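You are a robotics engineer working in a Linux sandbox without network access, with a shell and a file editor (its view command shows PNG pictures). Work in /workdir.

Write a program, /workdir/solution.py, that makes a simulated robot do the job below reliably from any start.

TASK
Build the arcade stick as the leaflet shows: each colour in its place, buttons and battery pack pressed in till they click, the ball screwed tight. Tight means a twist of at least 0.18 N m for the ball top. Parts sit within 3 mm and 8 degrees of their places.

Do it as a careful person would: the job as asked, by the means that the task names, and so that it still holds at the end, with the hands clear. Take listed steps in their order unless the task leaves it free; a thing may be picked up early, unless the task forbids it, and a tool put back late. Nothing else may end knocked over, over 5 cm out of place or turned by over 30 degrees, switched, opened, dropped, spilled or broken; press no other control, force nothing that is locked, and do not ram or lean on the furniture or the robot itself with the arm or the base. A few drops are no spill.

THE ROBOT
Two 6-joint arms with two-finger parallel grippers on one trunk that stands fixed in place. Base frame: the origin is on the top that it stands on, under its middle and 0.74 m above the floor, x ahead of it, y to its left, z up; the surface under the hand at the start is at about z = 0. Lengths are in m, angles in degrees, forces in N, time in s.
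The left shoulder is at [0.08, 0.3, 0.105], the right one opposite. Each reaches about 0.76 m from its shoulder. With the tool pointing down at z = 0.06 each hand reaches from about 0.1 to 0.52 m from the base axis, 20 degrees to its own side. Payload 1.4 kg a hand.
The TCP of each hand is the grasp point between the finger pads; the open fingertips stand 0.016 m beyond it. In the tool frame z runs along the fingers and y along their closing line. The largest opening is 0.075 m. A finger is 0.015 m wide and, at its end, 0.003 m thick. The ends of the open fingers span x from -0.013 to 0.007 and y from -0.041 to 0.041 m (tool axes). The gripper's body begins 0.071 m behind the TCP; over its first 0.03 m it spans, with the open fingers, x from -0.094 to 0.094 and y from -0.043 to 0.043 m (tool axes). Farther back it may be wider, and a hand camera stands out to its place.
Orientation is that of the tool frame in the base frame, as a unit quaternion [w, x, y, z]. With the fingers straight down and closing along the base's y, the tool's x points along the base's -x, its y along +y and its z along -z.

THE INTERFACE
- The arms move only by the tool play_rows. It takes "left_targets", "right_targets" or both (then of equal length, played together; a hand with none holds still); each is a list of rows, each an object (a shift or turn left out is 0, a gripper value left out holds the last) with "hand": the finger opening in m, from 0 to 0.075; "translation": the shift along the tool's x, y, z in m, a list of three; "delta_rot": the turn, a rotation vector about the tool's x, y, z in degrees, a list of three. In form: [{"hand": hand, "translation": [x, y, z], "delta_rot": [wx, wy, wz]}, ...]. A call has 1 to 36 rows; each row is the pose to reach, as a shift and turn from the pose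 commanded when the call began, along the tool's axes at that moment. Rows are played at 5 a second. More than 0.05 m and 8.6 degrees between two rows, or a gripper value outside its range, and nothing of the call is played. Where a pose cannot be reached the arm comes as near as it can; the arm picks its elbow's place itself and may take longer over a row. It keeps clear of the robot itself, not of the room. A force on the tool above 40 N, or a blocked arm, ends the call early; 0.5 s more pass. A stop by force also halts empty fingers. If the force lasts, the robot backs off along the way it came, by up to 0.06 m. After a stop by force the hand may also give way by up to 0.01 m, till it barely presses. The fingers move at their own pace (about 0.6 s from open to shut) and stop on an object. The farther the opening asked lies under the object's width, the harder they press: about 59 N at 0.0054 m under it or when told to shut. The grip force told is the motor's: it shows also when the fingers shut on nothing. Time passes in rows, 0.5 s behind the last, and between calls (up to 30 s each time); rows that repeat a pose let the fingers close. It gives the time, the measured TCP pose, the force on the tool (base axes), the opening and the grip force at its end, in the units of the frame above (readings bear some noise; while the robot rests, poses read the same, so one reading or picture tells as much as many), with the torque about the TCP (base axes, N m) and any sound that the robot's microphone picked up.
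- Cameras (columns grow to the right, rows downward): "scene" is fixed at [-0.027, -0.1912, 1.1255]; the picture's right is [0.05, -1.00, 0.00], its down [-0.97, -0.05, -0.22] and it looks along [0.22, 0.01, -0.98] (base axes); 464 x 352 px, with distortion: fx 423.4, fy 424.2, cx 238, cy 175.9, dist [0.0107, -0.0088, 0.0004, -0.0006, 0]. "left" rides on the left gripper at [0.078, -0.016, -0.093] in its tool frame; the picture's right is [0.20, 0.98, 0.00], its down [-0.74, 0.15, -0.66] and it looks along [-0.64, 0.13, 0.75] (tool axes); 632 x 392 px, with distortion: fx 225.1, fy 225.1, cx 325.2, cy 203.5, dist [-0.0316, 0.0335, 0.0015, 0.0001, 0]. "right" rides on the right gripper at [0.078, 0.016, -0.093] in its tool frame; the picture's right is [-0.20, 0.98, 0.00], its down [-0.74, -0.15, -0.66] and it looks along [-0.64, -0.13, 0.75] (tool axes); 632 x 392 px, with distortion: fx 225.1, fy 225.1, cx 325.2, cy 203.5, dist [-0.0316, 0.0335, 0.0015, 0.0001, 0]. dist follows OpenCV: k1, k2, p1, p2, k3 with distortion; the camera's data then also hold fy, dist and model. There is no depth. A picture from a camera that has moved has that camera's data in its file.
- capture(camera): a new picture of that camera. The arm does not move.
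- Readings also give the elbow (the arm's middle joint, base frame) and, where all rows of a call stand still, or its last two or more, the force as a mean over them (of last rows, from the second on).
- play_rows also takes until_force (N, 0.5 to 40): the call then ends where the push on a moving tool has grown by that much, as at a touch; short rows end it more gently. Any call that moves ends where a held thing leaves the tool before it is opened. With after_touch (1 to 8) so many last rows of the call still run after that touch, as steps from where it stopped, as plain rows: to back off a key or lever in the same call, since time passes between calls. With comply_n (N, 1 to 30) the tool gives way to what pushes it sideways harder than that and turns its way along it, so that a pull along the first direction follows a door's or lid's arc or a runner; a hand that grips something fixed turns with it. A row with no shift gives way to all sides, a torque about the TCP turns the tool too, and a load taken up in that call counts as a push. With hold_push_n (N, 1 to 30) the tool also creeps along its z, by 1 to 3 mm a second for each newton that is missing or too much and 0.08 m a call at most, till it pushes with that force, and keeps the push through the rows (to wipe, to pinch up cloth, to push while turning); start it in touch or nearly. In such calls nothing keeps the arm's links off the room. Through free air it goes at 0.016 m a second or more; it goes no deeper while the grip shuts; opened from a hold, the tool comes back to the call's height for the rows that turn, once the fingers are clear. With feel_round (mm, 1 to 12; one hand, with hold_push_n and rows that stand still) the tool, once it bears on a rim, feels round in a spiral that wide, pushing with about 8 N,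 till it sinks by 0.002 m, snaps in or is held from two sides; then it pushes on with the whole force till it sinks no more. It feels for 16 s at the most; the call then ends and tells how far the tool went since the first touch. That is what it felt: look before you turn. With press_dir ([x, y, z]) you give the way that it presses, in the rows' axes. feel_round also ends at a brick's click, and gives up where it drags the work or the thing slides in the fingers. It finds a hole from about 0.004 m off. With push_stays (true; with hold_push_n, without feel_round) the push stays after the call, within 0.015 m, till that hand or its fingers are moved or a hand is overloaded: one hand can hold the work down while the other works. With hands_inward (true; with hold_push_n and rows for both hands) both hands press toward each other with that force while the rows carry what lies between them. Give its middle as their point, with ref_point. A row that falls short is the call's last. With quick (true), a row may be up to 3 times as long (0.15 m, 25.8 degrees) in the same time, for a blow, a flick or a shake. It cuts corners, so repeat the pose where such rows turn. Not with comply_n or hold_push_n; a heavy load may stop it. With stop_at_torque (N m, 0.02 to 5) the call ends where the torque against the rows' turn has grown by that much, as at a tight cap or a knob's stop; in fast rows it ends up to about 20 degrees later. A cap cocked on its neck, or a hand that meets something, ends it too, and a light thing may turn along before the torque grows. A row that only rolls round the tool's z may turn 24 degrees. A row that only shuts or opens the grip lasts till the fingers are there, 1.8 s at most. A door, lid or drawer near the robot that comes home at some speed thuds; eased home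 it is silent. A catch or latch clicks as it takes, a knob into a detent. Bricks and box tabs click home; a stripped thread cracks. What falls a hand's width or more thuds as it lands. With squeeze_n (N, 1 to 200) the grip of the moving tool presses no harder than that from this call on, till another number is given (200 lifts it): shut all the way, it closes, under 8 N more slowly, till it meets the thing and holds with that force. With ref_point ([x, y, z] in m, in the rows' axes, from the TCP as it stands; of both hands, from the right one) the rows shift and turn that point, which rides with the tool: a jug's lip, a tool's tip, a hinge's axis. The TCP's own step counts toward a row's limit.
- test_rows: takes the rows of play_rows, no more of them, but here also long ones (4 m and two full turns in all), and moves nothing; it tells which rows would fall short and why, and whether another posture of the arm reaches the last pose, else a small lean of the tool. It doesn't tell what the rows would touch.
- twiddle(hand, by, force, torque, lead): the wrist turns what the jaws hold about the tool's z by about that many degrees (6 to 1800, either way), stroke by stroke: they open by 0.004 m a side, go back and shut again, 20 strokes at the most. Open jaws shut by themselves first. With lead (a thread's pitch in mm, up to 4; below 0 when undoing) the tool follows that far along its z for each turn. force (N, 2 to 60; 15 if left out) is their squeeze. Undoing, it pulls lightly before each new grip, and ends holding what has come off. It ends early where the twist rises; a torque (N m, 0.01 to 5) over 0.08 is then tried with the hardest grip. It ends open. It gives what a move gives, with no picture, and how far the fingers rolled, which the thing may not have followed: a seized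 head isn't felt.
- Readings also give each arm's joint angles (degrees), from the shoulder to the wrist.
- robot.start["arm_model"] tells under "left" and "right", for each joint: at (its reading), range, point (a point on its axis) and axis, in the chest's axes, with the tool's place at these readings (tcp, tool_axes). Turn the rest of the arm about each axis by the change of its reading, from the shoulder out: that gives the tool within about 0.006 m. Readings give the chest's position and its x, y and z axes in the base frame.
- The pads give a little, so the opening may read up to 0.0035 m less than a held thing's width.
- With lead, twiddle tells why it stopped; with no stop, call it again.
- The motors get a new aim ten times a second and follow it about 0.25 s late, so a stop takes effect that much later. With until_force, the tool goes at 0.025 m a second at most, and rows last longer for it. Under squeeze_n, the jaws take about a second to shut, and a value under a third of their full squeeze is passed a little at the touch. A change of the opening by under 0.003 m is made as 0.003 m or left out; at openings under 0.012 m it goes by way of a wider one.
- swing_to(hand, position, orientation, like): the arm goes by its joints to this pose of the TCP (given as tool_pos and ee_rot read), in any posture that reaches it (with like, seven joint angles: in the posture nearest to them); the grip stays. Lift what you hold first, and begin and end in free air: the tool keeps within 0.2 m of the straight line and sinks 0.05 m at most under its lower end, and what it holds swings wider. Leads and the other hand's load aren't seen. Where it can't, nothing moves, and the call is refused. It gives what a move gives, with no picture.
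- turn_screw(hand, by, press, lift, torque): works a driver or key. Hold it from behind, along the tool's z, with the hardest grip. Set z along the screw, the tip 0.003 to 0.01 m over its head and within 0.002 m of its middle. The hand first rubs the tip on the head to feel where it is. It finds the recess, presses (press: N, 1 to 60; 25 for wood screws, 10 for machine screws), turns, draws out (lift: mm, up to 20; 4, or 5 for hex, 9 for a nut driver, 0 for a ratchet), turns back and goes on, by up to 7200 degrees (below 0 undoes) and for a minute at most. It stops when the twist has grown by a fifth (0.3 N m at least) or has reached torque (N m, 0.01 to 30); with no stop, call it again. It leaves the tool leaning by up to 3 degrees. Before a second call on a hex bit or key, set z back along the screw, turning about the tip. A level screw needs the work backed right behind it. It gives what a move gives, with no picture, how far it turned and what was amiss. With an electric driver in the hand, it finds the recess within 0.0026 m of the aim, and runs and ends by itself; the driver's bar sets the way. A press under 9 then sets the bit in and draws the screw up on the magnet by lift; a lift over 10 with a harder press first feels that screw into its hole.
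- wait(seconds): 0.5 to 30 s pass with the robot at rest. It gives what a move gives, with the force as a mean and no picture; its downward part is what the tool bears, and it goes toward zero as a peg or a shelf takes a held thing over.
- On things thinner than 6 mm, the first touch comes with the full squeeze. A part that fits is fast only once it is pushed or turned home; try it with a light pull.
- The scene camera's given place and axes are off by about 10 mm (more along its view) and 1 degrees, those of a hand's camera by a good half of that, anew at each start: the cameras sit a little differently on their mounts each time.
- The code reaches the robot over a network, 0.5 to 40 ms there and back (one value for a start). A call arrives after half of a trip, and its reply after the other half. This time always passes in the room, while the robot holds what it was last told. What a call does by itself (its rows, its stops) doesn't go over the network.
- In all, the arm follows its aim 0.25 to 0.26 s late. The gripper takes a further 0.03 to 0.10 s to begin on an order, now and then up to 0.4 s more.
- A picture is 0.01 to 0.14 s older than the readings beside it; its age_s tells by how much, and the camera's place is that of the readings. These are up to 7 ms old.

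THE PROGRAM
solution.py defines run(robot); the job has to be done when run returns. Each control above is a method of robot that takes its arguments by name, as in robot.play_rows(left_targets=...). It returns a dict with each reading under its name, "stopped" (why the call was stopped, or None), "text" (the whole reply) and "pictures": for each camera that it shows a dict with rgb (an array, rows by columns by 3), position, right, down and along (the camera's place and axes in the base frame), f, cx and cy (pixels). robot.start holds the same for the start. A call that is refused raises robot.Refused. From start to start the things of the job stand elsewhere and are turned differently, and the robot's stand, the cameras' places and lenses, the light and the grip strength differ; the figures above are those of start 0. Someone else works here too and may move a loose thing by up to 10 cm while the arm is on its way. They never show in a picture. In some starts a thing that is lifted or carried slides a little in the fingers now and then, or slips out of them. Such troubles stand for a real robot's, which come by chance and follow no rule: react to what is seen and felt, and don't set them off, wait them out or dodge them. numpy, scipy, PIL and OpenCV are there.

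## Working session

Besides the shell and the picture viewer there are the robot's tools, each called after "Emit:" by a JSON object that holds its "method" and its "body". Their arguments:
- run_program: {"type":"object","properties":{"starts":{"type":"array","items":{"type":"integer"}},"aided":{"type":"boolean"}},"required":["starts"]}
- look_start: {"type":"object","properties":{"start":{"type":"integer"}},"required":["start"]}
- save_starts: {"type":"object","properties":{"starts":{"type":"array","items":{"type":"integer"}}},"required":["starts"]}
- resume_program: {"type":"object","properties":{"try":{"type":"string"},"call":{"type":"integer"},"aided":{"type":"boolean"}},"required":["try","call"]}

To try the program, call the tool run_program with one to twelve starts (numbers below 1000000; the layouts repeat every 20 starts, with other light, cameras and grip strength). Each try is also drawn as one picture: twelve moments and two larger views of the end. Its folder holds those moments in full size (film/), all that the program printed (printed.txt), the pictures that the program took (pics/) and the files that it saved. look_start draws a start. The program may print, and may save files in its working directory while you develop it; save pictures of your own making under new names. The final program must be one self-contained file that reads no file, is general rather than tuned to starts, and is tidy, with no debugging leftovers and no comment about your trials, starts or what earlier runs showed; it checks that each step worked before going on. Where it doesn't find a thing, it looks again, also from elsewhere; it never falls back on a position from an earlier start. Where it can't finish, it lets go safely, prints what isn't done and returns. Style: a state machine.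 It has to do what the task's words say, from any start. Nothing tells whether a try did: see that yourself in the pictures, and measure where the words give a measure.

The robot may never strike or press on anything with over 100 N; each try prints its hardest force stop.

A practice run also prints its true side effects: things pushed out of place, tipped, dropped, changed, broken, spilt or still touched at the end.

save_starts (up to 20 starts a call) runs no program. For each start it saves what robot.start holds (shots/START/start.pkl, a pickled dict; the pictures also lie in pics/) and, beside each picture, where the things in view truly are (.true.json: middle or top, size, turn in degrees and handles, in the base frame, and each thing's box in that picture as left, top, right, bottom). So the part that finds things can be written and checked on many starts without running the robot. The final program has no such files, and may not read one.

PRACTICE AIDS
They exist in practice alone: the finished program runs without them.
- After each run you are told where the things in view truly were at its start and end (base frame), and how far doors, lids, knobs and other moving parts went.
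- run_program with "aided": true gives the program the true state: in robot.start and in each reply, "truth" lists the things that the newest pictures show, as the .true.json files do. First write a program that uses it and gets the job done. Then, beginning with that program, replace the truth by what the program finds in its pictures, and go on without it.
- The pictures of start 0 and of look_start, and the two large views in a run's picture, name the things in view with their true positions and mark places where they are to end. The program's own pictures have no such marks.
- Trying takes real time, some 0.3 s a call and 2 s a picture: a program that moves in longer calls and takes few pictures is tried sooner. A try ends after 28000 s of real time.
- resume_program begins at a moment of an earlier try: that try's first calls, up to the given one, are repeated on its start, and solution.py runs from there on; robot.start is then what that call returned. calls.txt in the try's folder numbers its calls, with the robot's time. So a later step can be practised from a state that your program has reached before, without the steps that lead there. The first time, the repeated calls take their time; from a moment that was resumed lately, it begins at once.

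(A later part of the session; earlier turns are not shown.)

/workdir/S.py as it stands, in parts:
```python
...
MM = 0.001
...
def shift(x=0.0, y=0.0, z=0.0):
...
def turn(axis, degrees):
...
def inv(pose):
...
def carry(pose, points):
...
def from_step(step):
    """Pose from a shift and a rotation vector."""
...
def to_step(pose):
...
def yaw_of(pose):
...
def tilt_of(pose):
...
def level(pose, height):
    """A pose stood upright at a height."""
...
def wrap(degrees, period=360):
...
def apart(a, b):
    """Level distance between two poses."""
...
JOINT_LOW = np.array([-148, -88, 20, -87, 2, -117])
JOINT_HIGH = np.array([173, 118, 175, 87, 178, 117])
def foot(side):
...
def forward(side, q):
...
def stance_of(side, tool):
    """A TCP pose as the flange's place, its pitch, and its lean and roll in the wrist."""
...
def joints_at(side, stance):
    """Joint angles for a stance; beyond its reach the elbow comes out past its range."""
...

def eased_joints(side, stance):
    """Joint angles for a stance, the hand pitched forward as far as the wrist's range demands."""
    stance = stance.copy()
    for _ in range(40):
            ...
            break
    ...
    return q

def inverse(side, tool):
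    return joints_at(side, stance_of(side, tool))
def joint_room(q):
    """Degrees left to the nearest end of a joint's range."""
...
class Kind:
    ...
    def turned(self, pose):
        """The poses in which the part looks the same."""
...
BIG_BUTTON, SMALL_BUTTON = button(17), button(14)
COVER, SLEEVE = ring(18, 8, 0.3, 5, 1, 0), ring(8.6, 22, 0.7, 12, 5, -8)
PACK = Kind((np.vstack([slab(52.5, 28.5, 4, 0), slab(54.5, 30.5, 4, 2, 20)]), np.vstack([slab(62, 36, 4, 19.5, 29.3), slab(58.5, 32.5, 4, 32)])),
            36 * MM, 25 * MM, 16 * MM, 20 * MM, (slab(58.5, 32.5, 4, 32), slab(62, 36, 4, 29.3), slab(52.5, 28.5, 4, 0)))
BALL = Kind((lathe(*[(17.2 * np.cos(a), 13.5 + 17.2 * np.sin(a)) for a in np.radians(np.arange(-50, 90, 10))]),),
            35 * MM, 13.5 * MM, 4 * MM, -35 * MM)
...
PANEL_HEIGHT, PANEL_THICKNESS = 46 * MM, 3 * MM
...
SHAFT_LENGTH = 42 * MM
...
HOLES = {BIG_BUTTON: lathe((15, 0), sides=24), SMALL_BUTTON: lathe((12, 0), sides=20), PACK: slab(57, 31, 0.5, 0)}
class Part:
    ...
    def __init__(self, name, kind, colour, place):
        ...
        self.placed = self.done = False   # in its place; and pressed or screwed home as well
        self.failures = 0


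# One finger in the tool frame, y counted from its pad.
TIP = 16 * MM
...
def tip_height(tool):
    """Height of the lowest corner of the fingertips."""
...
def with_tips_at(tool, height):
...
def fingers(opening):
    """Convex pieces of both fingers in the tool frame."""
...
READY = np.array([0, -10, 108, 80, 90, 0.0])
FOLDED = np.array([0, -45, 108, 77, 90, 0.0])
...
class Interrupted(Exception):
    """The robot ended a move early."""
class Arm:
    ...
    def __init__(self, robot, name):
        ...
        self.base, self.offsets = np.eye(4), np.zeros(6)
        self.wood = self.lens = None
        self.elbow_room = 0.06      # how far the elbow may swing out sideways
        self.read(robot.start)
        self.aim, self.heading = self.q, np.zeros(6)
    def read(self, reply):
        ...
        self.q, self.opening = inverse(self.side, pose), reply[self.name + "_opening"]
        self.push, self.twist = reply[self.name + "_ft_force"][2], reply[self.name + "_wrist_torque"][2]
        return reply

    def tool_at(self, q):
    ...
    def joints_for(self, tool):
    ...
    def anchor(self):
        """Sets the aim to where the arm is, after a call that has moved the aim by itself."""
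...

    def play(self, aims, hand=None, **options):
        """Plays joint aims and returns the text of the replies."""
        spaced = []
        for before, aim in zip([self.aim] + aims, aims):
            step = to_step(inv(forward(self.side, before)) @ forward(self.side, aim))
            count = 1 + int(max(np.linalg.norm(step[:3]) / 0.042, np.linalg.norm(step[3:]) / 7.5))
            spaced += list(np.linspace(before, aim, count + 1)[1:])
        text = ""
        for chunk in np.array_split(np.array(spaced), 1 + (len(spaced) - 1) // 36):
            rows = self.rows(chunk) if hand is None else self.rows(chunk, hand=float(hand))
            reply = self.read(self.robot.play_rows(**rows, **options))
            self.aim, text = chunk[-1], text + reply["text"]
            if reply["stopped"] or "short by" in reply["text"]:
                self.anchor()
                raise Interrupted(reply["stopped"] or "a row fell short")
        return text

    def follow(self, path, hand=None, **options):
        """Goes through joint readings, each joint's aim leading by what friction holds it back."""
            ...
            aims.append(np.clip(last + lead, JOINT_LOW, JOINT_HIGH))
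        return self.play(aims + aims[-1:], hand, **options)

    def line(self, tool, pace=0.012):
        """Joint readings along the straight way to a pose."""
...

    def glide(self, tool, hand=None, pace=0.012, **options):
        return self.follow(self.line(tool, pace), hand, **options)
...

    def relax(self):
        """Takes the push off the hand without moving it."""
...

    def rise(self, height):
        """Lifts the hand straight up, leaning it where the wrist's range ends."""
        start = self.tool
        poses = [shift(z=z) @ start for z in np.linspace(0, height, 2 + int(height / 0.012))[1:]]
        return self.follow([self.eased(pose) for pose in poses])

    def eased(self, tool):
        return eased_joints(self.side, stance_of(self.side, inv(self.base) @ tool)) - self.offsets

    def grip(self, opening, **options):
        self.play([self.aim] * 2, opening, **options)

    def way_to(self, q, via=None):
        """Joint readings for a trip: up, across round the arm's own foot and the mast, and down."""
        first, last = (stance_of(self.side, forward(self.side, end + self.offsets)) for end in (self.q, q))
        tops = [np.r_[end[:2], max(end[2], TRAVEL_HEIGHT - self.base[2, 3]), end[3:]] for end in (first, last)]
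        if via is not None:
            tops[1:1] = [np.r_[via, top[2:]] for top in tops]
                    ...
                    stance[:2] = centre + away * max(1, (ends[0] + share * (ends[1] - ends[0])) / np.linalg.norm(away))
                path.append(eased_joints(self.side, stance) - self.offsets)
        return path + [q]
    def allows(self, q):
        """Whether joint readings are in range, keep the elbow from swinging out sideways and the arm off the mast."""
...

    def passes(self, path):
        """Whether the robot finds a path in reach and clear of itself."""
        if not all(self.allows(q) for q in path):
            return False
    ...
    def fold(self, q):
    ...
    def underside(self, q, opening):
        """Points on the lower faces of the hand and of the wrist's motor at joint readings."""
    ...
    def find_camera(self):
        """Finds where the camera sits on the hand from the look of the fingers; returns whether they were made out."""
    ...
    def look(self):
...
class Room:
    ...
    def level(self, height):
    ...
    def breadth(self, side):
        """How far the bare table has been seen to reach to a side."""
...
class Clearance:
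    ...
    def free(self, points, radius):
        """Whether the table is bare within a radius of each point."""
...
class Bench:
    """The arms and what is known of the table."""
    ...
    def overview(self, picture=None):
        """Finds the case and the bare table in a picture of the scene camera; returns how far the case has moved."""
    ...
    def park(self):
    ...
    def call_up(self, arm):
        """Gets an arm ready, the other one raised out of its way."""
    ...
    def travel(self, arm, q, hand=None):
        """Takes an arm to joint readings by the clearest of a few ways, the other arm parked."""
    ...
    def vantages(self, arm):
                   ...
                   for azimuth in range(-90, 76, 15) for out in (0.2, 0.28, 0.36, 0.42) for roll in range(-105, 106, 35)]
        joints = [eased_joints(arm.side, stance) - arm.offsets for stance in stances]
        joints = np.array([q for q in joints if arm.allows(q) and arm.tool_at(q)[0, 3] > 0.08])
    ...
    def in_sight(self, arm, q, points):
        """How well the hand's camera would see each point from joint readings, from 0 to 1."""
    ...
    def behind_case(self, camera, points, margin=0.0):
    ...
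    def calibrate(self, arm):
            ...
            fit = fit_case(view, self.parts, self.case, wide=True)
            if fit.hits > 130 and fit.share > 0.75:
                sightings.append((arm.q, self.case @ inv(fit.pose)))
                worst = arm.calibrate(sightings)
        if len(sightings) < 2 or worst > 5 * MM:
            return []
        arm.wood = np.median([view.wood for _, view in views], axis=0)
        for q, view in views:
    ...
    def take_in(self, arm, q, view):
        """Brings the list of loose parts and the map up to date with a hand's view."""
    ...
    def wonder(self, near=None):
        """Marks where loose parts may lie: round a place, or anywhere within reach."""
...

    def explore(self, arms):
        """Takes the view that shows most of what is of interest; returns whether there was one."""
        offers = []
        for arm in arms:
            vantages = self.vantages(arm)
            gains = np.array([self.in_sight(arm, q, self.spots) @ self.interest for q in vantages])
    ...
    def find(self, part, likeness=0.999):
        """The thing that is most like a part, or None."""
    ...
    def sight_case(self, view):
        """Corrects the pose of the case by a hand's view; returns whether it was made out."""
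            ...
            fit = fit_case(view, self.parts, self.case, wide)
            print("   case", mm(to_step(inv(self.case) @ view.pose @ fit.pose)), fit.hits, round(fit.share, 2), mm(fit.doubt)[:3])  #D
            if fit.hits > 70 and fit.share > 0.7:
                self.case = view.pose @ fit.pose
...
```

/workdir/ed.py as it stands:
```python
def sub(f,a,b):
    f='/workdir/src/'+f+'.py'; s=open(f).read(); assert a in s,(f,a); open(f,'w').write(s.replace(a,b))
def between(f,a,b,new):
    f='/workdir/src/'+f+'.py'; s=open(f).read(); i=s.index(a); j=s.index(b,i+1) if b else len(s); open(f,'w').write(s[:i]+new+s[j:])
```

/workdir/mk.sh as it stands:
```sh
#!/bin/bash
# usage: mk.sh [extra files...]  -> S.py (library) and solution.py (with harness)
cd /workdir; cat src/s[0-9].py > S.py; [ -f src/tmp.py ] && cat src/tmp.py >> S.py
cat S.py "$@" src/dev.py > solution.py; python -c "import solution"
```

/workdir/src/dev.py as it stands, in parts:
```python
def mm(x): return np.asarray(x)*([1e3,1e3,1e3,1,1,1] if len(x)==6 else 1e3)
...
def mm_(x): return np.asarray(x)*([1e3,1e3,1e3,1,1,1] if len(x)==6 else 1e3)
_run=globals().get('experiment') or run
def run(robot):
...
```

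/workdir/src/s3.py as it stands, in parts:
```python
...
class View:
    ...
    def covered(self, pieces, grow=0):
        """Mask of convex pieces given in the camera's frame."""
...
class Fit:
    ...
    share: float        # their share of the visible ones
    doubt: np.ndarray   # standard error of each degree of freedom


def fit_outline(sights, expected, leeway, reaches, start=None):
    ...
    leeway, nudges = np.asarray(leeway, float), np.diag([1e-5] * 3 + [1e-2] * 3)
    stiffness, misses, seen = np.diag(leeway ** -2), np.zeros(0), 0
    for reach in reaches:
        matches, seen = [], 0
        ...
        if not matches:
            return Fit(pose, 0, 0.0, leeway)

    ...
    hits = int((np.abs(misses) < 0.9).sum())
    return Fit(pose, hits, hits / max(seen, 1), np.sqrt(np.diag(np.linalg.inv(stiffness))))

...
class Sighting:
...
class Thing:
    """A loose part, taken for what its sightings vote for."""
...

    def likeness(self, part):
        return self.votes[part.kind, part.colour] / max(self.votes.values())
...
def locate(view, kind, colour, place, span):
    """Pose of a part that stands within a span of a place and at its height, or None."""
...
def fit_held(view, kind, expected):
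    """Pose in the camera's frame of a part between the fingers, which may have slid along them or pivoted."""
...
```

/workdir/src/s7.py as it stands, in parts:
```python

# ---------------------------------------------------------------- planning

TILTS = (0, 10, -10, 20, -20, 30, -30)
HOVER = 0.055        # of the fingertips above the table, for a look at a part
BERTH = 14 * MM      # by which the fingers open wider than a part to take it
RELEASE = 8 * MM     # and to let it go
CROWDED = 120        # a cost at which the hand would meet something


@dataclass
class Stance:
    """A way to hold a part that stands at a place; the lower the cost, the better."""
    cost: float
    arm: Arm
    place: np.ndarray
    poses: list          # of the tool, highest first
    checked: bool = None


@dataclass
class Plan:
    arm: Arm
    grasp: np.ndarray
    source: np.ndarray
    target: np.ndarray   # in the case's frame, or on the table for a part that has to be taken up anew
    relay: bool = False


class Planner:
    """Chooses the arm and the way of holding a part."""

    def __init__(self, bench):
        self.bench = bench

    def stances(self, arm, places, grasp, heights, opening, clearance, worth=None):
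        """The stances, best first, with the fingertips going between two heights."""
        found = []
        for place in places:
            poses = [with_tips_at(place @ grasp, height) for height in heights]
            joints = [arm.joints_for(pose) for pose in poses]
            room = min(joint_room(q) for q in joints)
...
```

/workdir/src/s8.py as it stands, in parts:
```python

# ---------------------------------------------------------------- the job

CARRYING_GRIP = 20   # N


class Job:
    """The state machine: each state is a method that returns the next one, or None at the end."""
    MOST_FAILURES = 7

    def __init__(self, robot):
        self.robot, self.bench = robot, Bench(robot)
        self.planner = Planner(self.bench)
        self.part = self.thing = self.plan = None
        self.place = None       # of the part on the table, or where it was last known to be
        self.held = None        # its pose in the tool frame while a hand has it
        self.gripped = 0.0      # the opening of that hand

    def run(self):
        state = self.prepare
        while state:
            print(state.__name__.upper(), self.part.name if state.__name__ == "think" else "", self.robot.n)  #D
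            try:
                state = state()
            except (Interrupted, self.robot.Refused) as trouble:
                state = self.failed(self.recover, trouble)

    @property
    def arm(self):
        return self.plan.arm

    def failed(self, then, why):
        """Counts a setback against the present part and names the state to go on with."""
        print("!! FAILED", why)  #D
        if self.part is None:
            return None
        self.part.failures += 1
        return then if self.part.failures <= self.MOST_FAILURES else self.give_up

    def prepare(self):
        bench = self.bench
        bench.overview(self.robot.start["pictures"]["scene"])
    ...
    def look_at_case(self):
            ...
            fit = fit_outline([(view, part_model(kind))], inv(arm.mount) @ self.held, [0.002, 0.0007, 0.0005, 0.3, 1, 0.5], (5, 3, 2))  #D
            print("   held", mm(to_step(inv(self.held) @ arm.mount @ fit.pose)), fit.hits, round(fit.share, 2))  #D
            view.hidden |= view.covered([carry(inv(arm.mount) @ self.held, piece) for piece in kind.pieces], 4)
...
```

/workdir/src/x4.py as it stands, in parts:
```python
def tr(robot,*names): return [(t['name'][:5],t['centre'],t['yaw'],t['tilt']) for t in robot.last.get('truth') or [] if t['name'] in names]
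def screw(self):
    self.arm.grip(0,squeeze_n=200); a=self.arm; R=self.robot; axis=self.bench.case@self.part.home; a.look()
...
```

```bash
cd /workdir && python - <<'E'
from ed import *
# geometry: easing moves to the arm
between('s1','def eased_joints(','def inverse(','')
# kit
sub('s2','''        self.failures = 0
''','''        self.failures = 0
        self.shunned = []                 # poses of the tool at which something went wrong with it
''')
sub('s2','''# One finger in the tool frame''','''# Depths below the panel or the shaft's top at which a part that is being lowered is checked; at the last it is let go.
STAGES = {BIG_BUTTON: (8,), SMALL_BUTTON: (8,), PACK: (7, 13), COVER: (7, 19, 38), SLEEVE: (7, 19, 31), BALL: (7,)}

# One finger in the tool frame''')
sub('s3','''    doubt: np.ndarray   # standard error of each degree of freedom
''','''
    def beats(self, share):
        """Whether its share is above a given one, by more than a small outline may owe to chance."""
        return self.share > share + 10 / (1 + self.hits)
''')
sub('s3','''    stiffness, misses, seen = np.diag(leeway ** -2), np.zeros(0), 0
''','''    misses, seen = np.zeros(0), 0
''')
sub('s3','return Fit(pose, 0, 0.0, leeway)','return Fit(pose, 0, 0.0)')
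sub('s3',', np.sqrt(np.diag(np.linalg.inv(stiffness))))',')')
# arm
sub('s4','''        self.wood = self.lens = None
''','''        self.wood = self.lens = None
        self.calibrated = self.heard_snap = False
''')
sub('s4','''reply[self.name + "_wrist_torque"][2]
''','''reply[self.name + "_wrist_torque"][2]
        self.heard_snap |= "snap" in reply["text"].partition("heard")[2]
''')
between('s4','    def play(self','    def follow(','''    def play(self, aims, hand=None, **options):
        """Plays joint aims."""
        spaced = []
        for before, aim in zip([self.aim] + aims, aims):
            step = to_step(inv(forward(self.side, before)) @ forward(self.side, aim))
            count = 1 + int(max(np.linalg.norm(step[:3]) / 0.042, np.linalg.norm(step[3:]) / 7.5))
            spaced += list(np.linspace(before, aim, count + 1)[1:])
        for chunk in np.array_split(np.array(spaced), 1 + (len(spaced) - 1) // 36):
            rows = self.rows(chunk) if hand is None else self.rows(chunk, hand=float(hand))
            reply = self.read(self.robot.play_rows(**rows, **options))
            self.aim = chunk[-1]
            if reply["stopped"] or "short by" in reply["text"]:
                self.anchor()
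                raise Interrupted(reply["stopped"] or "a row fell short")

''')
sub('s4','        return self.play(aims + aims[-1:], hand, **options)','        self.play(aims + aims[-1:], hand, **options)')
between('s4','    def glide(self','    def relax(','''    def glide(self, tool, pace=0.012):
        self.follow(self.line(tool, pace))

    def settle(self, tool, within=0.8 * MM, tries=7):
        """Goes to a pose in free air and corrects what friction leaves."""
        for _ in range(tries):
            error = self.tool[:3, 3] - tool[:3, 3]
            if np.hypot(*error[:2]) < within and abs(error[2]) < 1.3 * within and np.linalg.norm(to_step(inv(tool) @ self.tool)[3:]) < 1.2:
                return
            self.glide(tool)

    def touch(self, tool, beyond=8 * MM, pace=0.004):
        """Lowers the hand to a pose and aims past it, so that it rests lightly on what it meets."""
        self.glide(shift(z=-beyond) @ tool, pace)
        self.heading = np.zeros(6)

    def feel(self, tool, height, pace=0.004):
        """Lowers the hand till it rests on something, expected with the fingertips at a height; returns their height."""
        for _ in range(3):
            self.touch(with_tips_at(tool, height), pace=pace)
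            if tip_height(self.tool) > height - 4 * MM:
                break
            height = tip_height(self.tool)
        return tip_height(self.tool)

    def force(self, motion):
        """Moves the aim of a hand that bears on something, by a motion in the base frame."""
        self.heading = np.zeros(6)
        start = self.tool_at(self.aim)
        step = to_step(inv(start) @ motion @ start)
        self.play([self.joints_for(start @ from_step(step * share)) for share in (0.33, 0.67, 1, 1)])

    def rub(self, radius, bearing):
        """Takes the aim of a hand that rests on something to and fro, in three directions from a bearing."""
        middle = self.tool_at(self.aim)
        points = [turn("z", bearing + angle) @ shift(radius * share) for angle in (0, 60, 120) for share in (0.5, 1, 1, 0.5, 0, -0.5, -1, -1, -0.5, 0)]
        self.play([self.joints_for(shift(*point[:3, 3]) @ middle) for point in points] + [self.aim] * 2)

''')
between('s4','    def rise(self','    def grip(','''    def rise(self, height):
        """Lifts the hand straight up, leaning it where the wrist's range ends."""
        start = self.tool
        self.follow([self.eased(shift(z=z) @ start) for z in np.linspace(0, height, 2 + int(height / 0.012))[1:]])

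    def eased(self, tool):
        return self.eased_at(stance_of(self.side, inv(self.base) @ tool))

    def eased_at(self, stance):
        """Joint readings for a stance, the hand pitched forward as far as the wrist's range demands."""
        for pitch in range(40):
            q = joints_at(self.side, stance - [0, 0, 0, pitch, 0, 0]) - self.offsets
            if q[3] < JOINT_HIGH[3] - 2 and q[2] > JOINT_LOW[2] + 8:
                break
        return q

''')
sub('s4','path.append(eased_joints(self.side, stance) - self.offsets)','path.append(self.eased_at(stance))')
sub('s6','[eased_joints(arm.side, stance) - arm.offsets for stance in stances]','[arm.eased_at(stance) for stance in stances]')
sub('s6','if fit.hits > 130 and fit.share > 0.75:','if fit.beats(0.67):')
sub('s6','''        if len(sightings) < 2 or worst > 5 * MM:
            return []
''','''        arm.calibrated = len(sightings) > 1 and worst < 5 * MM
        if not arm.calibrated:
            return []
''')
sub('s6','''    def explore(self, arms):''','''    @property
    def workers(self):
        return [arm for arm in self.arms if arm.calibrated]

    def explore(self):''')
sub('s6','''        for arm in arms:
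            vantages''','''        for arm in self.workers:
            vantages''')
sub('s6',', fit.hits, round(fit.share, 2), mm(fit.doubt)[:3])  #D',', fit.hits, round(fit.share, 2))  #D')
sub('s6','if fit.hits > 70 and fit.share > 0.7:','if fit.beats(0.6 if wide else 0.54):')
open('/workdir/src/s7.py','w').write('''

# ---------------------------------------------------------------- planning

TILTS = (0, 10, -10, 20, -20, 30, -30)
HOVER = 0.055        # of the fingertips above the table, for a look at a part
BERTH = 14 * MM      # by which the fingers open wider than a part to take it
RELEASE = 8 * MM     # and to let it go
CROWDED = 120        # a cost at which the hand would meet something


@dataclass
class Stance:
    """A way to hold a part that stands at a place; the lower the cost, the better."""
    cost: float
    arm: Arm
    place: np.ndarray
    grasp: np.ndarray
    poses: list          # of the tool, highest first
    checked: bool = None


class Planner:
    """Chooses the arm and the way of holding a part."""

    def __init__(self, bench, part, thing=None):
        self.bench, self.part, self.kind = bench, part, part.kind
        self.table, self.panel = bench.clearance(but=thing), bench.clearance(shaft=part.kind in HOLES)

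    def stances(self, arm, places, grasp, heights, opening, clearance, drawback):
        """The stances, best first, with the fingertips going between two heights."""
        found = []
        for place in places:
            poses = [with_tips_at(place @ grasp, height) for height in heights]
            joints = [arm.joints_for(pose) for pose in poses]
            room = min(joint_room(q) for q in joints)
            if room > 2 and all(arm.allows(q) for q in joints):
                cost = clearance.cost([arm.underside(q, opening) for q in joints]).max() + max(0, 8 - room) + abs(joints[-1][5]) / 100
                cost += 5 * max(0, 0.17 - apart(forward(arm.side, joints[-1]), foot(arm.side))) * abs(abs(joints[-1][5]) - 35)
                cost += sum(8 * np.exp(-(np.linalg.norm(to_step(inv(pose) @ poses[-1])[3:]) / 20) ** 2)
                            for pose in self.part.shunned if apart(pose, poses[-1]) < 0.04)
                found.append(Stance(cost + drawback(joints[-1], place), arm, place, grasp, poses))
        return sorted(found, key=lambda stance: stance.cost)

    def on_table(self, arm, places, grasp):
        def hidden(q, place):
            return 10 * self.bench.behind_case(arm.tool_at(q) @ arm.mount, place[None, :3, 3] + [0, 0, self.kind.waist / 2], 0.01)[0]

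        return self.stances(arm, places, grasp, (HOVER, 0), self.kind.width + BERTH, self.table, hidden)

    def on_panel(self, arm, grasp):
        part, kind, case, landmarks = self.part, self.kind, self.bench.case, self.bench.landmarks()

        def blind(q, _):
            return 12 * max(0, 0.5 - self.bench.in_sight(arm, q, landmarks).mean())

        entry = (case @ part.entry)[2, 3] + kind.tips
        heights = entry + 0.012, max(entry - STAGES[kind][-1] * MM, PANEL_HEIGHT + 0.005)
        return self.stances(arm, kind.turned(level(case @ part.home, 0)), grasp, heights, kind.width + RELEASE, self.panel, blind)

    def first_in_reach(self, stances):
        """The best of the stances that the robot finds clear of itself, if possible with some room round it."""
        open_ones = [stance for stance in stances[:14] if stance.cost < CROWDED]
        for stance in open_ones:
            if stance.checked is None:
                stance.checked = self.in_reach(stance, 8 * MM)
            if stance.checked:
                return stance
        return next((stance for stance in open_ones[:8] if self.in_reach(stance, 3 * MM)), None)

    def in_reach(self, stance, margin):
        arm, (highest, lowest) = stance.arm, stance.poses
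        if arm is not self.bench.busy:
            self.bench.call_up(arm)
        corners = [shift(x, y) @ pose for pose in (highest, shift(z=-0.008 - margin) @ lowest)
                   for x, y in margin * np.array([(1, 0), (0, 1), (-1, 0), (0, -1)])]
        joints = [np.clip(arm.joints_for(pose), JOINT_LOW + 0.1, JOINT_HIGH - 0.1) for pose in corners]
        return arm.passes([READY, READY + [joints[0][0], 0, 0, 0, 0, joints[0][5]]] + joints, strict=False)

    def usable(self, *choices):
        return all(self.first_in_reach(stances) for stances in choices)

    def pick(self, place):
        """The best stance for taking the part up, and whether it can be taken home in that grasp."""
        bench, kind = self.bench, self.kind
        offers, takes = [], []
        for tilt in TILTS:
            for arm in bench.workers:
                picks = self.on_table(arm, kind.turned(level(place, 0)), kind.grasp(tilt))
                fits = self.on_panel(arm, kind.grasp(tilt)) if picks and (kind is not BALL or tilt == 0) else []
                extra = abs(tilt) * (0.6 if kind is COVER else 0.3) + (arm is not bench.busy)
                if picks:
                    takes.append((picks[0].cost + extra, picks))
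                if fits:
                    offers.append((picks[0].cost + fits[0].cost + extra, picks, fits))
            if tilt == 0 and any(cost < 6 and self.usable(picks, fits) for cost, picks, fits in offers):
                break
        best_take = min((cost for cost, _ in takes), default=0)
        for _, picks, fits in sorted(offers, key=lambda offer: offer[0]):
            if picks[0].cost < best_take + 25 and self.usable(picks, fits):
                return self.first_in_reach(picks), True
        for _, picks in sorted(takes, key=lambda take: take[0]):
            pick = self.first_in_reach(picks)
            if pick and self.rest(pick.arm, pick.grasp):
                return pick, False
        return None, False

    def fit(self, arm, grasp):
        """The best stance for putting the part in its place."""
        return self.first_in_reach(self.on_panel(arm, grasp))

    def rest(self, giver, grasp):
        """A stance for setting the part down on free table, from where an arm can take it home."""
        bench, kind = self.bench, self.kind
        spots = bench.spots[self.table.free(bench.spots, kind.radius + 0.02) & (bench.spots[:, 0] > 0.08)]
        offers = []
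        for taker in bench.workers:
            tilt = next((tilt for tilt in (TILTS[:5] if kind is not BALL else (0,)) if self.on_panel(taker, kind.grasp(tilt))), None)
            if tilt is None:
                continue
            reaches = [np.linalg.norm(spots[:, :2] - foot(arm.side)[:2, 3], axis=1) for arm in (giver, taker)]
            awkward = np.maximum(np.abs(reaches[0] - 0.31), np.abs(reaches[1] - 0.3))
            for spot in spots[np.argsort(awkward)[:36:2]]:
                places = [shift(*spot[:2]) @ turn("z", yaw) for yaw in range(0, 360, 20)]
                for drop in self.on_table(giver, places, grasp)[:3 if kind is PACK else 1]:
                    picks = self.on_table(taker, kind.turned(drop.place) if kind is PACK else places, kind.grasp(tilt))
                    if picks:
                        offers.append((drop.cost + picks[0].cost + abs(tilt) + (taker is not giver), drop))
        return self.first_in_reach([drop for _, drop in sorted(offers, key=lambda offer: offer[0])])
''')
sub('s4','''    def passes(self, path):
        """Whether the robot finds a path in reach and clear of itself."""
        if not all(self.allows(q) for q in path):''','''    def passes(self, path, strict=True):
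        """Whether the robot finds a path in reach and clear of itself."""
        if strict and not all(self.allows(q) for q in path):''')
open('/workdir/src/s8.py','w').write('''

# ---------------------------------------------------------------- the job

CARRYING_GRIP = 20     # N
HARDEST_PRESS = 32     # N
TIGHT = 0.38           # N m as read, which includes the wrist's friction
THREAD_PITCH = 1 * MM
MOST_FAILURES = 12     # with one part


class Job:
    """The state machine: each state is a method that returns the next one, or None at the end."""

    def __init__(self, robot):
        self.robot, self.bench = robot, Bench(robot)
        self.part, self.thing = self.bench.parts[0], None
        self.pick, self.direct = None, False   # the stance for taking the part up, and whether it goes home in that grasp
        self.place = None      # of the part on the table, or where it was last known to be
        self.target = None     # its pose in the case's frame when it is home
        self.goal = None       # the pose of the tool that is being worked at
        self.held = None       # the part's pose in the tool frame while a hand has it
        self.gripped = 0.0     # the opening of that hand
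        self.misses = 0        # failures since it was taken up
        self.stroke = []       # the ball's yaws through which the wrist can turn it, clockwise
        self.turned = self.start_height = 0.0

    def run(self):
        state, stops = self.prepare, 0
        while state and stops < 60:
            print(state.__name__.upper(), self.part.name if state.__name__ == "think" else "", self.robot.n)  #D
            try:
                state = state()
            except (Interrupted, self.robot.Refused) as trouble:
                state, stops = self.failed(self.recover, trouble), stops + 1
        missing = [part.name for part in self.bench.parts if not part.done]
        print("Not done: " + ", ".join(missing) if missing else "The arcade stick is built.")

    @property
    def arm(self):
        return self.bench.busy

    def failed(self, then, why):
        """Counts a setback against the present part and names the state to go on with."""
        print(f"{self.part.name}: {why}")
        print("!! FAILED", why)  #D
        self.part.failures += 1
        self.misses += 1
        if self.goal is not None:
            self.part.shunned.append(self.goal)
        return then if self.part.failures <= MOST_FAILURES else self.give_up

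    # Getting to know the table

    def prepare(self):
        bench = self.bench
        bench.overview(self.robot.start["pictures"]["scene"])
        for arm in bench.arms:
            arm.follow(arm.way_to(READY))
            arm.fold(FOLDED)
            arm.find_camera()
        bench.overview()
        for arm in bench.arms:
            arm.elbow_room = max(arm.elbow_room, bench.room.breadth(arm.side) - 0.3 - 0.075)
        print("elbow room", [arm.elbow_room for arm in bench.arms])  #D
        bench.wonder()
        return self.calibrate

    def calibrate(self):
        """Ties each arm to the case, which must not have moved meanwhile."""
        bench = self.bench
        for arm in bench.arms:
            for _ in range(3):
                views, case = bench.calibrate(arm), bench.case
                if bench.overview() < 6 * MM:
                    bench.case = case
                    break
            print("cal", arm.name, len(views), mm(arm.base[:3, 3]), arm.offsets)  #D
            for q, view in views:
                bench.take_in(arm, q, view)
        return self.survey if bench.workers else self.failed(self.calibrate, "the case is not made out")

    def survey(self):
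        bench = self.bench
        for _ in range(4):
            if all(bench.find(part) for part in bench.parts) or not bench.explore():
                break
        return self.choose

    # Taking a part up

    def choose(self):
        """Takes the next step of the leaflet; what goes on the shaft needs what lies under it."""
        for part in self.bench.parts if self.bench.workers else ():
            if not part.done and part.failures <= MOST_FAILURES:
                self.part, self.place = part, None
                return self.think
            if not part.done and part.kind not in HOLES:
                break
        return self.finish

    def think(self):
        self.thing, self.goal = self.bench.find(self.part, 0.8), None
        if self.thing is None:
            return self.search
        self.place = self.thing.pose
        self.pick, self.direct = Planner(self.bench, self.part, self.thing).pick(self.place)
        if self.pick is None:
            self.bench.wonder(self.place)
            self.bench.explore()
            self.thing.doubt(self.part)
            return self.failed(self.think, "no way to take it")
        print("  plan", self.pick.arm.name, self.direct, "tilt %.0f cost %.1f yaw %.0f" % (180 - tilt_of(self.pick.grasp), self.pick.cost, yaw_of(self.pick.place)), mm(self.place[:2, 3]))  #D
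        return self.approach

    def search(self):
        """Looks round where the part last was, then everywhere."""
        for near, views in ((self.place, 4), (None, 10)):
            self.bench.wonder(near)
            for _ in range(views):
                self.bench.explore()
                if self.bench.find(self.part):
                    return self.think
        self.bench.overview()
        self.part.failures += 4
        return self.failed(self.search, "not found")

    def forget(self):
        self.bench.things = [thing for thing in self.bench.things if thing is not self.thing]

    def approach(self):
        """Hovers over the part and makes sure that it is there, with room for the fingers."""
        bench, pick, kind = self.bench, self.pick, self.part.kind
        self.goal = pick.poses[0]
        bench.travel(pick.arm, pick.arm.joints_for(self.goal), kind.width + BERTH)
        view = self.arm.look()
        bench.take_in(self.arm, self.arm.q, view)
        if self.thing not in bench.things or self.thing.likeness(self.part) < 1:
            self.thing.doubt(self.part)
            return self.failed(self.think, "not where it was")
        place = bench.locate(view, self.part, pick.place, 14 * MM)
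        if place is None:
            self.forget()
            return self.failed(self.think, "not made out")
        self.place = self.thing.pose = place
        lowest = self.arm.joints_for(with_tips_at(place @ pick.grasp, 0))
        if bench.clearance(but=self.thing).cost([self.arm.underside(lowest, self.arm.opening)])[0] > pick.cost + 40:
            return self.failed(self.think, "something is in the way")
        return self.straddle

    def straddle(self):
        """Lowers the open fingers round the part till they touch the table, which tells its height."""
        bench, arm, grasp, kind = self.bench, self.arm, self.pick.grasp, self.part.kind
        arm.glide(with_tips_at(self.place @ grasp, kind.height + 8 * MM))
        view = arm.look()
        place = bench.locate(view, self.part, self.place, 6 * MM)
        if place is None:
            self.thing.doubt(self.part)
            return self.failed(self.retreat, "gone from under the hand")
        arm.settle(with_tips_at(place @ grasp, kind.height + 8 * MM), 1.8 * MM)
        table = arm.feel(place @ grasp, 0.0)
        print("   table %.1f push %.1f" % (table / MM, arm.push))  #D
        if table > 12 * MM:
            self.thing.doubt(self.part)
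            return self.failed(self.retreat, "the fingers met something")
        to_eye = view.pose[:3, 3] - place[:3, 3] - [0, 0, kind.height / 2]
        self.place = shift(*to_eye * table / to_eye[2]) @ place
        return self.take

    def take(self):
        bench, arm, grasp = self.bench, self.arm, self.pick.grasp
        arm.settle(self.place @ grasp, 1.2 * MM)
        place = bench.locate(arm.look(), self.part, self.place, 4 * MM)
        if place is None:
            return self.failed(self.retreat, "gone from between the fingers")
        arm.settle(place @ grasp, 2.5 * MM)
        miss = to_step(grasp @ inv(arm.tool) @ place)
        print("   take", mm(miss))  #D
        if not self.close_on(inv(grasp) @ from_step(miss * [1, 0, 1, 0, 1, 0])):
            self.thing.doubt(self.part)
            return self.failed(self.retreat, "not the width of the part")
        self.forget()
        arm.rise(HOVER - self.part.kind.tips)
        return self.bring if self.direct else self.set_down

    def close_on(self, held):
        """Grips the part, expected at a pose in the tool frame; returns whether the opening bears that out."""
        arm, width = self.arm, self.part.kind.width
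        arm.grip(0, squeeze_n=CARRYING_GRIP)
        print("   opening %.1f" % (arm.opening / MM))  #D
        if -4 * MM < arm.opening - width < 1.5 * MM:
            self.held, self.gripped, self.misses, arm.heard_snap = held, arm.opening, 0, False
        else:
            arm.grip(width + BERTH)
        return self.held is not None

    def has_hold(self):
        return abs(self.arm.opening - self.gripped) < 2 * MM

    def retreat(self):
        self.arm.rise(max(HOVER - tip_height(self.arm.tool), 0.01))
        return self.think

    def lost(self):
        arm = self.arm
        self.held, self.place, self.goal = None, arm.tool, None
        arm.rise(max(0.11 - tip_height(arm.tool), 0.005))
        arm.look()  #D
        return self.failed(self.search, "dropped")

    def set_down(self):
        """Stands the part on the table, to be taken up anew."""
        bench, arm, kind = self.bench, self.arm, self.part.kind
        if not self.has_hold():
            return self.lost
        rest = Planner(bench, self.part).rest(arm, inv(self.held))
        self.goal = rest.poses[0] if rest else self.pick.poses[0]
        bench.travel(arm, arm.joints_for(self.goal))
        if not self.has_hold():
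            return self.lost
        arm.glide(with_tips_at(self.goal, kind.tips + 0.012))
        arm.feel(self.goal, kind.tips, pace=0.002)
        arm.relax()
        arm.grip(kind.width + BERTH)
        self.place, self.held, self.goal = level(arm.tool @ self.held, 0), None, None
        bench.things.append(Thing([Sighting(kind, self.part.colour, self.place, 0.5, (arm.tool @ arm.mount)[:3, 3])]))
        arm.rise(max(HOVER - tip_height(arm.tool), 0.01))
        return self.failed(self.think, "set down for a new grasp")

    # Putting it in its place

    def over_home(self, height):
        """Pose of the tool with the part's underside at a height above its hole or the shaft."""
        part = self.part
        return self.bench.case @ shift(z=(part.entry - part.home)[2, 3] + height) @ self.target @ inv(self.held)

    def look_at_work(self):
        """Corrects the poses of the part in the hand and of the case; returns whether the case was made out."""
        arm, kind = self.arm, self.part.kind
        view = arm.look()
        if self.held is not None:
            fit = fit_held(view, kind, inv(arm.mount) @ self.held)
            print("   held", mm(to_step(inv(self.held) @ arm.mount @ fit.pose)), fit.hits, round(fit.share, 2))  #D
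            if fit.beats(0.35):
                self.held = self.held @ from_step(to_step(inv(self.held) @ arm.mount @ fit.pose) * [1, 0, 1, 0, 1, 0])
            view.hidden |= view.covered([carry(inv(arm.mount) @ self.held, piece) for piece in kind.pieces], 4)
        return self.bench.sight_case(view)

    def bring(self):
        """Takes the part over its place, high enough to clear the shaft, and finds the case from there."""
        bench, arm, part = self.bench, self.arm, self.part
        if not self.has_hold():
            return self.lost
        stance = Planner(bench, part).fit(arm, inv(self.held)) if self.misses < 4 else None
        if stance is None:
            return self.set_down
        self.goal, self.target = stance.poses[0], part.home @ turn("z", yaw_of(stance.place) - yaw_of(bench.case))
        bench.travel(arm, arm.eased(self.over_home(SHAFT_LENGTH + 0.012 - part.entry[2, 3])))
        if not self.has_hold():
            return self.lost
        before = bench.case
        if not self.look_at_work():
            bench.overview()
            bench.call_up(arm)
            return self.failed(self.bring, "the case has moved")
        return self.align if apart(before, bench.case) < 0.015 else self.failed(self.bring, "the case has shifted")

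    def align(self):
        """Holds the part just over its place; after a miss, a little to either side of it."""
        arm = self.arm
        arm.glide(self.over_home(9 * MM))
        if not self.has_hold():
            return self.lost
        if not self.look_at_work():
            return self.failed(self.bring, "the case is not made out")
        self.held = self.held @ shift((0, 0, 2 * MM, -2 * MM)[self.misses % 4])
        arm.settle(self.over_home(5 * MM))
        print("   align", mm(to_step(inv(self.over_home(5 * MM)) @ arm.tool)), self.robot.n)  #D
        return self.insert if self.has_hold() else self.lost

    def insert(self):
        """Lowers the part gently, stage by stage; on the shaft's shoulder it is rubbed to and fro till it passes."""
        arm, kind = self.arm, self.part.kind
        for stage, depth in enumerate(STAGES[kind]):
            goal = self.over_home(-depth * MM)
            arm.glide(goal, pace=0.002)
            for bearing in (0, 30, 15, 45) if stage and kind not in HOLES else ():
                print("   insert gap %.1f push %.1f" % ((tip_height(arm.tool) - tip_height(goal)) / MM, arm.push), mm(to_step(inv(goal) @ arm.tool)))  #D
                if tip_height(arm.tool) - tip_height(goal) < 3.5 * MM:
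                    break
                arm.rub(6 * MM, bearing)
            gap = tip_height(arm.tool) - tip_height(goal)
            print("   insert gap %.1f push %.1f" % (gap / MM, arm.push), mm(to_step(inv(goal) @ arm.tool)))  #D
            if not self.has_hold():
                return self.lost
            if gap > 3.5 * MM:
                if stage == 0 and gap > (depth + 2) * MM:
                    self.held = self.held @ shift(z=depth * MM - gap)
                arm.relax()
                arm.rise(tip_height(self.over_home(9 * MM)) - tip_height(arm.tool))
                return self.failed(self.align if self.misses < 3 else self.set_down, "it does not go in")
        self.part.placed = True
        return self.start_thread if kind is BALL else self.let_go

    def let_go(self):
        arm, part = self.arm, self.part
        arm.grip(part.kind.width + RELEASE)
        self.held, self.goal = None, arm.tool
        top = (self.bench.case @ part.home)[2, 3] + part.kind.height
        arm.rise(max(top, 0 if part.kind in HOLES else PANEL_HEIGHT + SHAFT_LENGTH) + 0.016 - tip_height(arm.tool))
        if part.kind in HOLES:
            return self.press
        part.done = part.failures <= MOST_FAILURES
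        arm.look()  #D
        return self.choose

    def press(self):
        """Presses on the part's top with the shut fingertips till it clicks."""
        arm, part = self.arm, self.part
        self.look_at_work()
        top = self.bench.case @ self.target @ shift(z=part.kind.height)
        tool = shift(*top[:3, 3] - self.goal[:3, 3]) @ self.goal @ shift(z=-TIP)
        tool = with_tips_at(tool, top[2, 3])
        arm.grip(0)
        arm.settle(shift(z=10 * MM) @ tool, 1.5 * MM)
        arm.touch(tool, 6 * MM, pace=0.003)
        for _ in range(10):
            gap = tip_height(arm.tool) - top[2, 3]
            print("   press gap %.1f push %.1f" % (gap / MM, arm.push), mm(to_step(inv(tool) @ arm.tool)))  #D
            if arm.heard_snap or arm.push > HARDEST_PRESS or not -5 * MM < gap < 6 * MM:
                break
            arm.force(shift(z=-6 * MM))
        arm.relax()
        arm.rise(0.018)
        part.done = arm.heard_snap
        return self.choose if part.done else self.failed(self.press if gap < 4 * MM else self.take_out, "no click")

    def take_out(self):
        """Takes a part that sits askew out of its hole again."""
        arm, kind = self.arm, self.part.kind
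        arm.grip(kind.width + RELEASE)
        arm.settle(with_tips_at(self.goal, tip_height(arm.tool)), 1.5 * MM)
        arm.glide(self.goal, pace=0.004)
        if not self.close_on(inv(self.pick.grasp)):
            return self.failed(self.give_up, "stuck askew")
        self.part.placed = False
        arm.rise(0.03)
        self.look_at_work()
        return self.set_down

    # Screwing the ball on

    def on_shaft(self, yaw, press=0.0):
        """Joint readings with the ball at a yaw, as far down the thread as it has been turned."""
        tool = level(self.bench.case @ self.part.home, 0)
        tool = tool @ turn("z", yaw - yaw_of(tool)) @ inv(self.held)
        return self.arm.joints_for(with_tips_at(tool, self.start_height - THREAD_PITCH * self.turned / 360 - press))

    def ball_yaw(self):
        middle = (self.stroke[0] + self.stroke[-1]) / 2
        return middle + wrap(yaw_of(self.arm.tool @ self.held) - middle)

    def start_thread(self):
        """Rests the ball on the thread and works out how far the wrist can turn it either way."""
        arm, clearance = self.arm, self.bench.clearance(shaft=False)
        self.start_height = arm.feel(self.over_home(0), tip_height(arm.tool), pace=0.002)
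        self.turned, yaw, ends = 0.0, yaw_of(arm.tool @ self.held), []
        print("   thread %.1f" % ((self.start_height - tip_height(self.over_home(0))) / MM))  #D
        for way in (6, -6):
            yaws = list(itertools.takewhile(
                lambda to: joint_room(q := self.on_shaft(to)) > 4 and arm.allows(q) and clearance.cost([arm.underside(q, 0.045)])[0] < 20,
                yaw + way * np.arange(1, 45)))
            while yaws and not arm.passes([self.on_shaft(to, 8 * MM) for to in yaws]):
                yaws = yaws[:-2]
            ends.append(yaws)
        self.stroke = ends[0][::-1] + [yaw] + ends[1]
        print("   stroke", len(self.stroke) * 6)  #D
        return self.screw if len(self.stroke) > 4 else self.failed(self.give_up, "no room to turn it")

    def screw(self):
        """Turns the ball through one stroke of the wrist, unless the twist rises."""
        arm, before = self.arm, self.ball_yaw()
        arm.grip(0, squeeze_n=200)
        try:
            arm.follow([self.on_shaft(yaw, 5 * MM) for yaw in self.stroke if yaw < before - 2] or [arm.q], stop_at_torque=0.15)
            following = self.regrip
        except Interrupted:
            following = self.tighten
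        self.turned += before - self.ball_yaw()
        print("   turned %.0f twist %.2f z %.1f" % (self.turned, arm.twist, tip_height(arm.tool) / MM), tr(self.robot, "ball top", "arcade stick case"))  #D
        return following if self.turned < 10 * 360 else self.failed(self.give_up, "it does not get tight")

    def regrip(self):
        """Opens the fingers and winds the wrist back."""
        arm, now = self.arm, self.ball_yaw()
        arm.relax()
        arm.grip(BALL.width + BERTH)
        arm.follow([self.on_shaft(yaw) for yaw in self.stroke[::-1] if yaw > now] or [arm.q])
        arm.settle(arm.tool_at(self.on_shaft(self.stroke[0])), 1.2 * MM)
        return self.screw

    def tighten(self):
        """Twists in small steps, bearing down to keep the case still, till the ball is tight."""
        arm, axis, before = self.arm, level(self.bench.case @ self.part.home, 0), self.ball_yaw()
        arm.force(shift(z=-10 * MM))
        for _ in range(12):
            if self.ball_yaw() < self.stroke[-1] + 6:
                break
            arm.force(axis @ turn("z", -3) @ inv(axis))
            print("   tighten %.1f aim %.1f twist %.2f push %.1f" % (before - self.ball_yaw(), before - yaw_of(arm.tool_at(arm.aim) @ self.held), arm.twist, arm.push), tr(self.robot, "ball top", "arcade stick case"))  #D
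            if arm.twist > TIGHT:
                arm.relax()
                return self.let_go
        self.turned += before - self.ball_yaw()
        return self.regrip

    # Trouble and the end

    def recover(self):
        """Backs out of a move that was stopped."""
        arm, part = self.arm, self.part
        if not self.bench.workers:
            return self.calibrate
        if part.placed:
            return self.regrip if part.kind is BALL and self.stroke else self.let_go
        if self.held is not None and not self.has_hold():
            return self.lost
        if arm:
            arm.rise(max(0.11 - tip_height(arm.tool), 0.005))
        return self.think if self.held is None else self.bring if self.direct else self.set_down

    def give_up(self):
        """Leaves the part, standing on the table if it is still in the hand."""
        self.part.failures += MOST_FAILURES
        if self.held is None:
            return self.choose
        return self.let_go if self.part.placed else self.set_down

    def finish(self):
        self.bench.park()


def run(robot):
    Job(robot).run()
''')
sub('s3','''    def likeness(self, part):''','''    def doubt(self, part):
        """Notes that it didn't behave as that part would."""
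        self.votes[part.kind, part.colour] *= 0.7
        self.worth *= 0.5

    def likeness(self, part):''')
sub('dev','''_run=globals()''','''def tr(robot,*names): return [(t['name'][:5],t['centre'],t['yaw'],t['tilt']) for t in robot.last.get('truth') or [] if t['name'] in names]
_run=globals()''')
E
cat > src/x5.py <<'E'
def experiment(robot):
    global TIGHT
    job=Job(robot)
    for p in job.bench.parts:
        if p.kind in HOLES and p.name not in('battery pack',): p.failures=99
    job.part=job.bench.parts[8]
    TIGHT=0.8
    job.run()
E
./mk.sh src/x5.py && echo ok
```

```text
ok
```

```bash
cd /workdir && python - <<'E'
from ed import *
sub('s8','''        return self.bench.busy

''','''        return self.pick.arm

''')
between('s8','    def recover(','    def give_up(','''    def recover(self):
        """Backs out of a move that was stopped."""
        arm, part = self.bench.busy, self.part
        if not self.bench.workers:
            return self.calibrate
        if part.placed and not part.done:
            return self.let_go if part.kind is not BALL or self.held is None else self.regrip if self.stroke else self.start_thread
        if self.held is not None and not self.has_hold():
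            return self.lost
        if arm:
            arm.rise(max(0.11 - tip_height(arm.tool), 0.005))
        return self.choose if self.held is None else self.bring if self.direct else self.set_down

''')
sub('s8','''            bench.overview()
            bench.call_up(arm)
''','''            bench.overview()
''')
sub('s8','''                self.part, self.place = part, None
''','''                self.part, self.place = part, self.place if part is self.part else None
''')
E
./mk.sh src/x5.py
```

```text
(no output)
```

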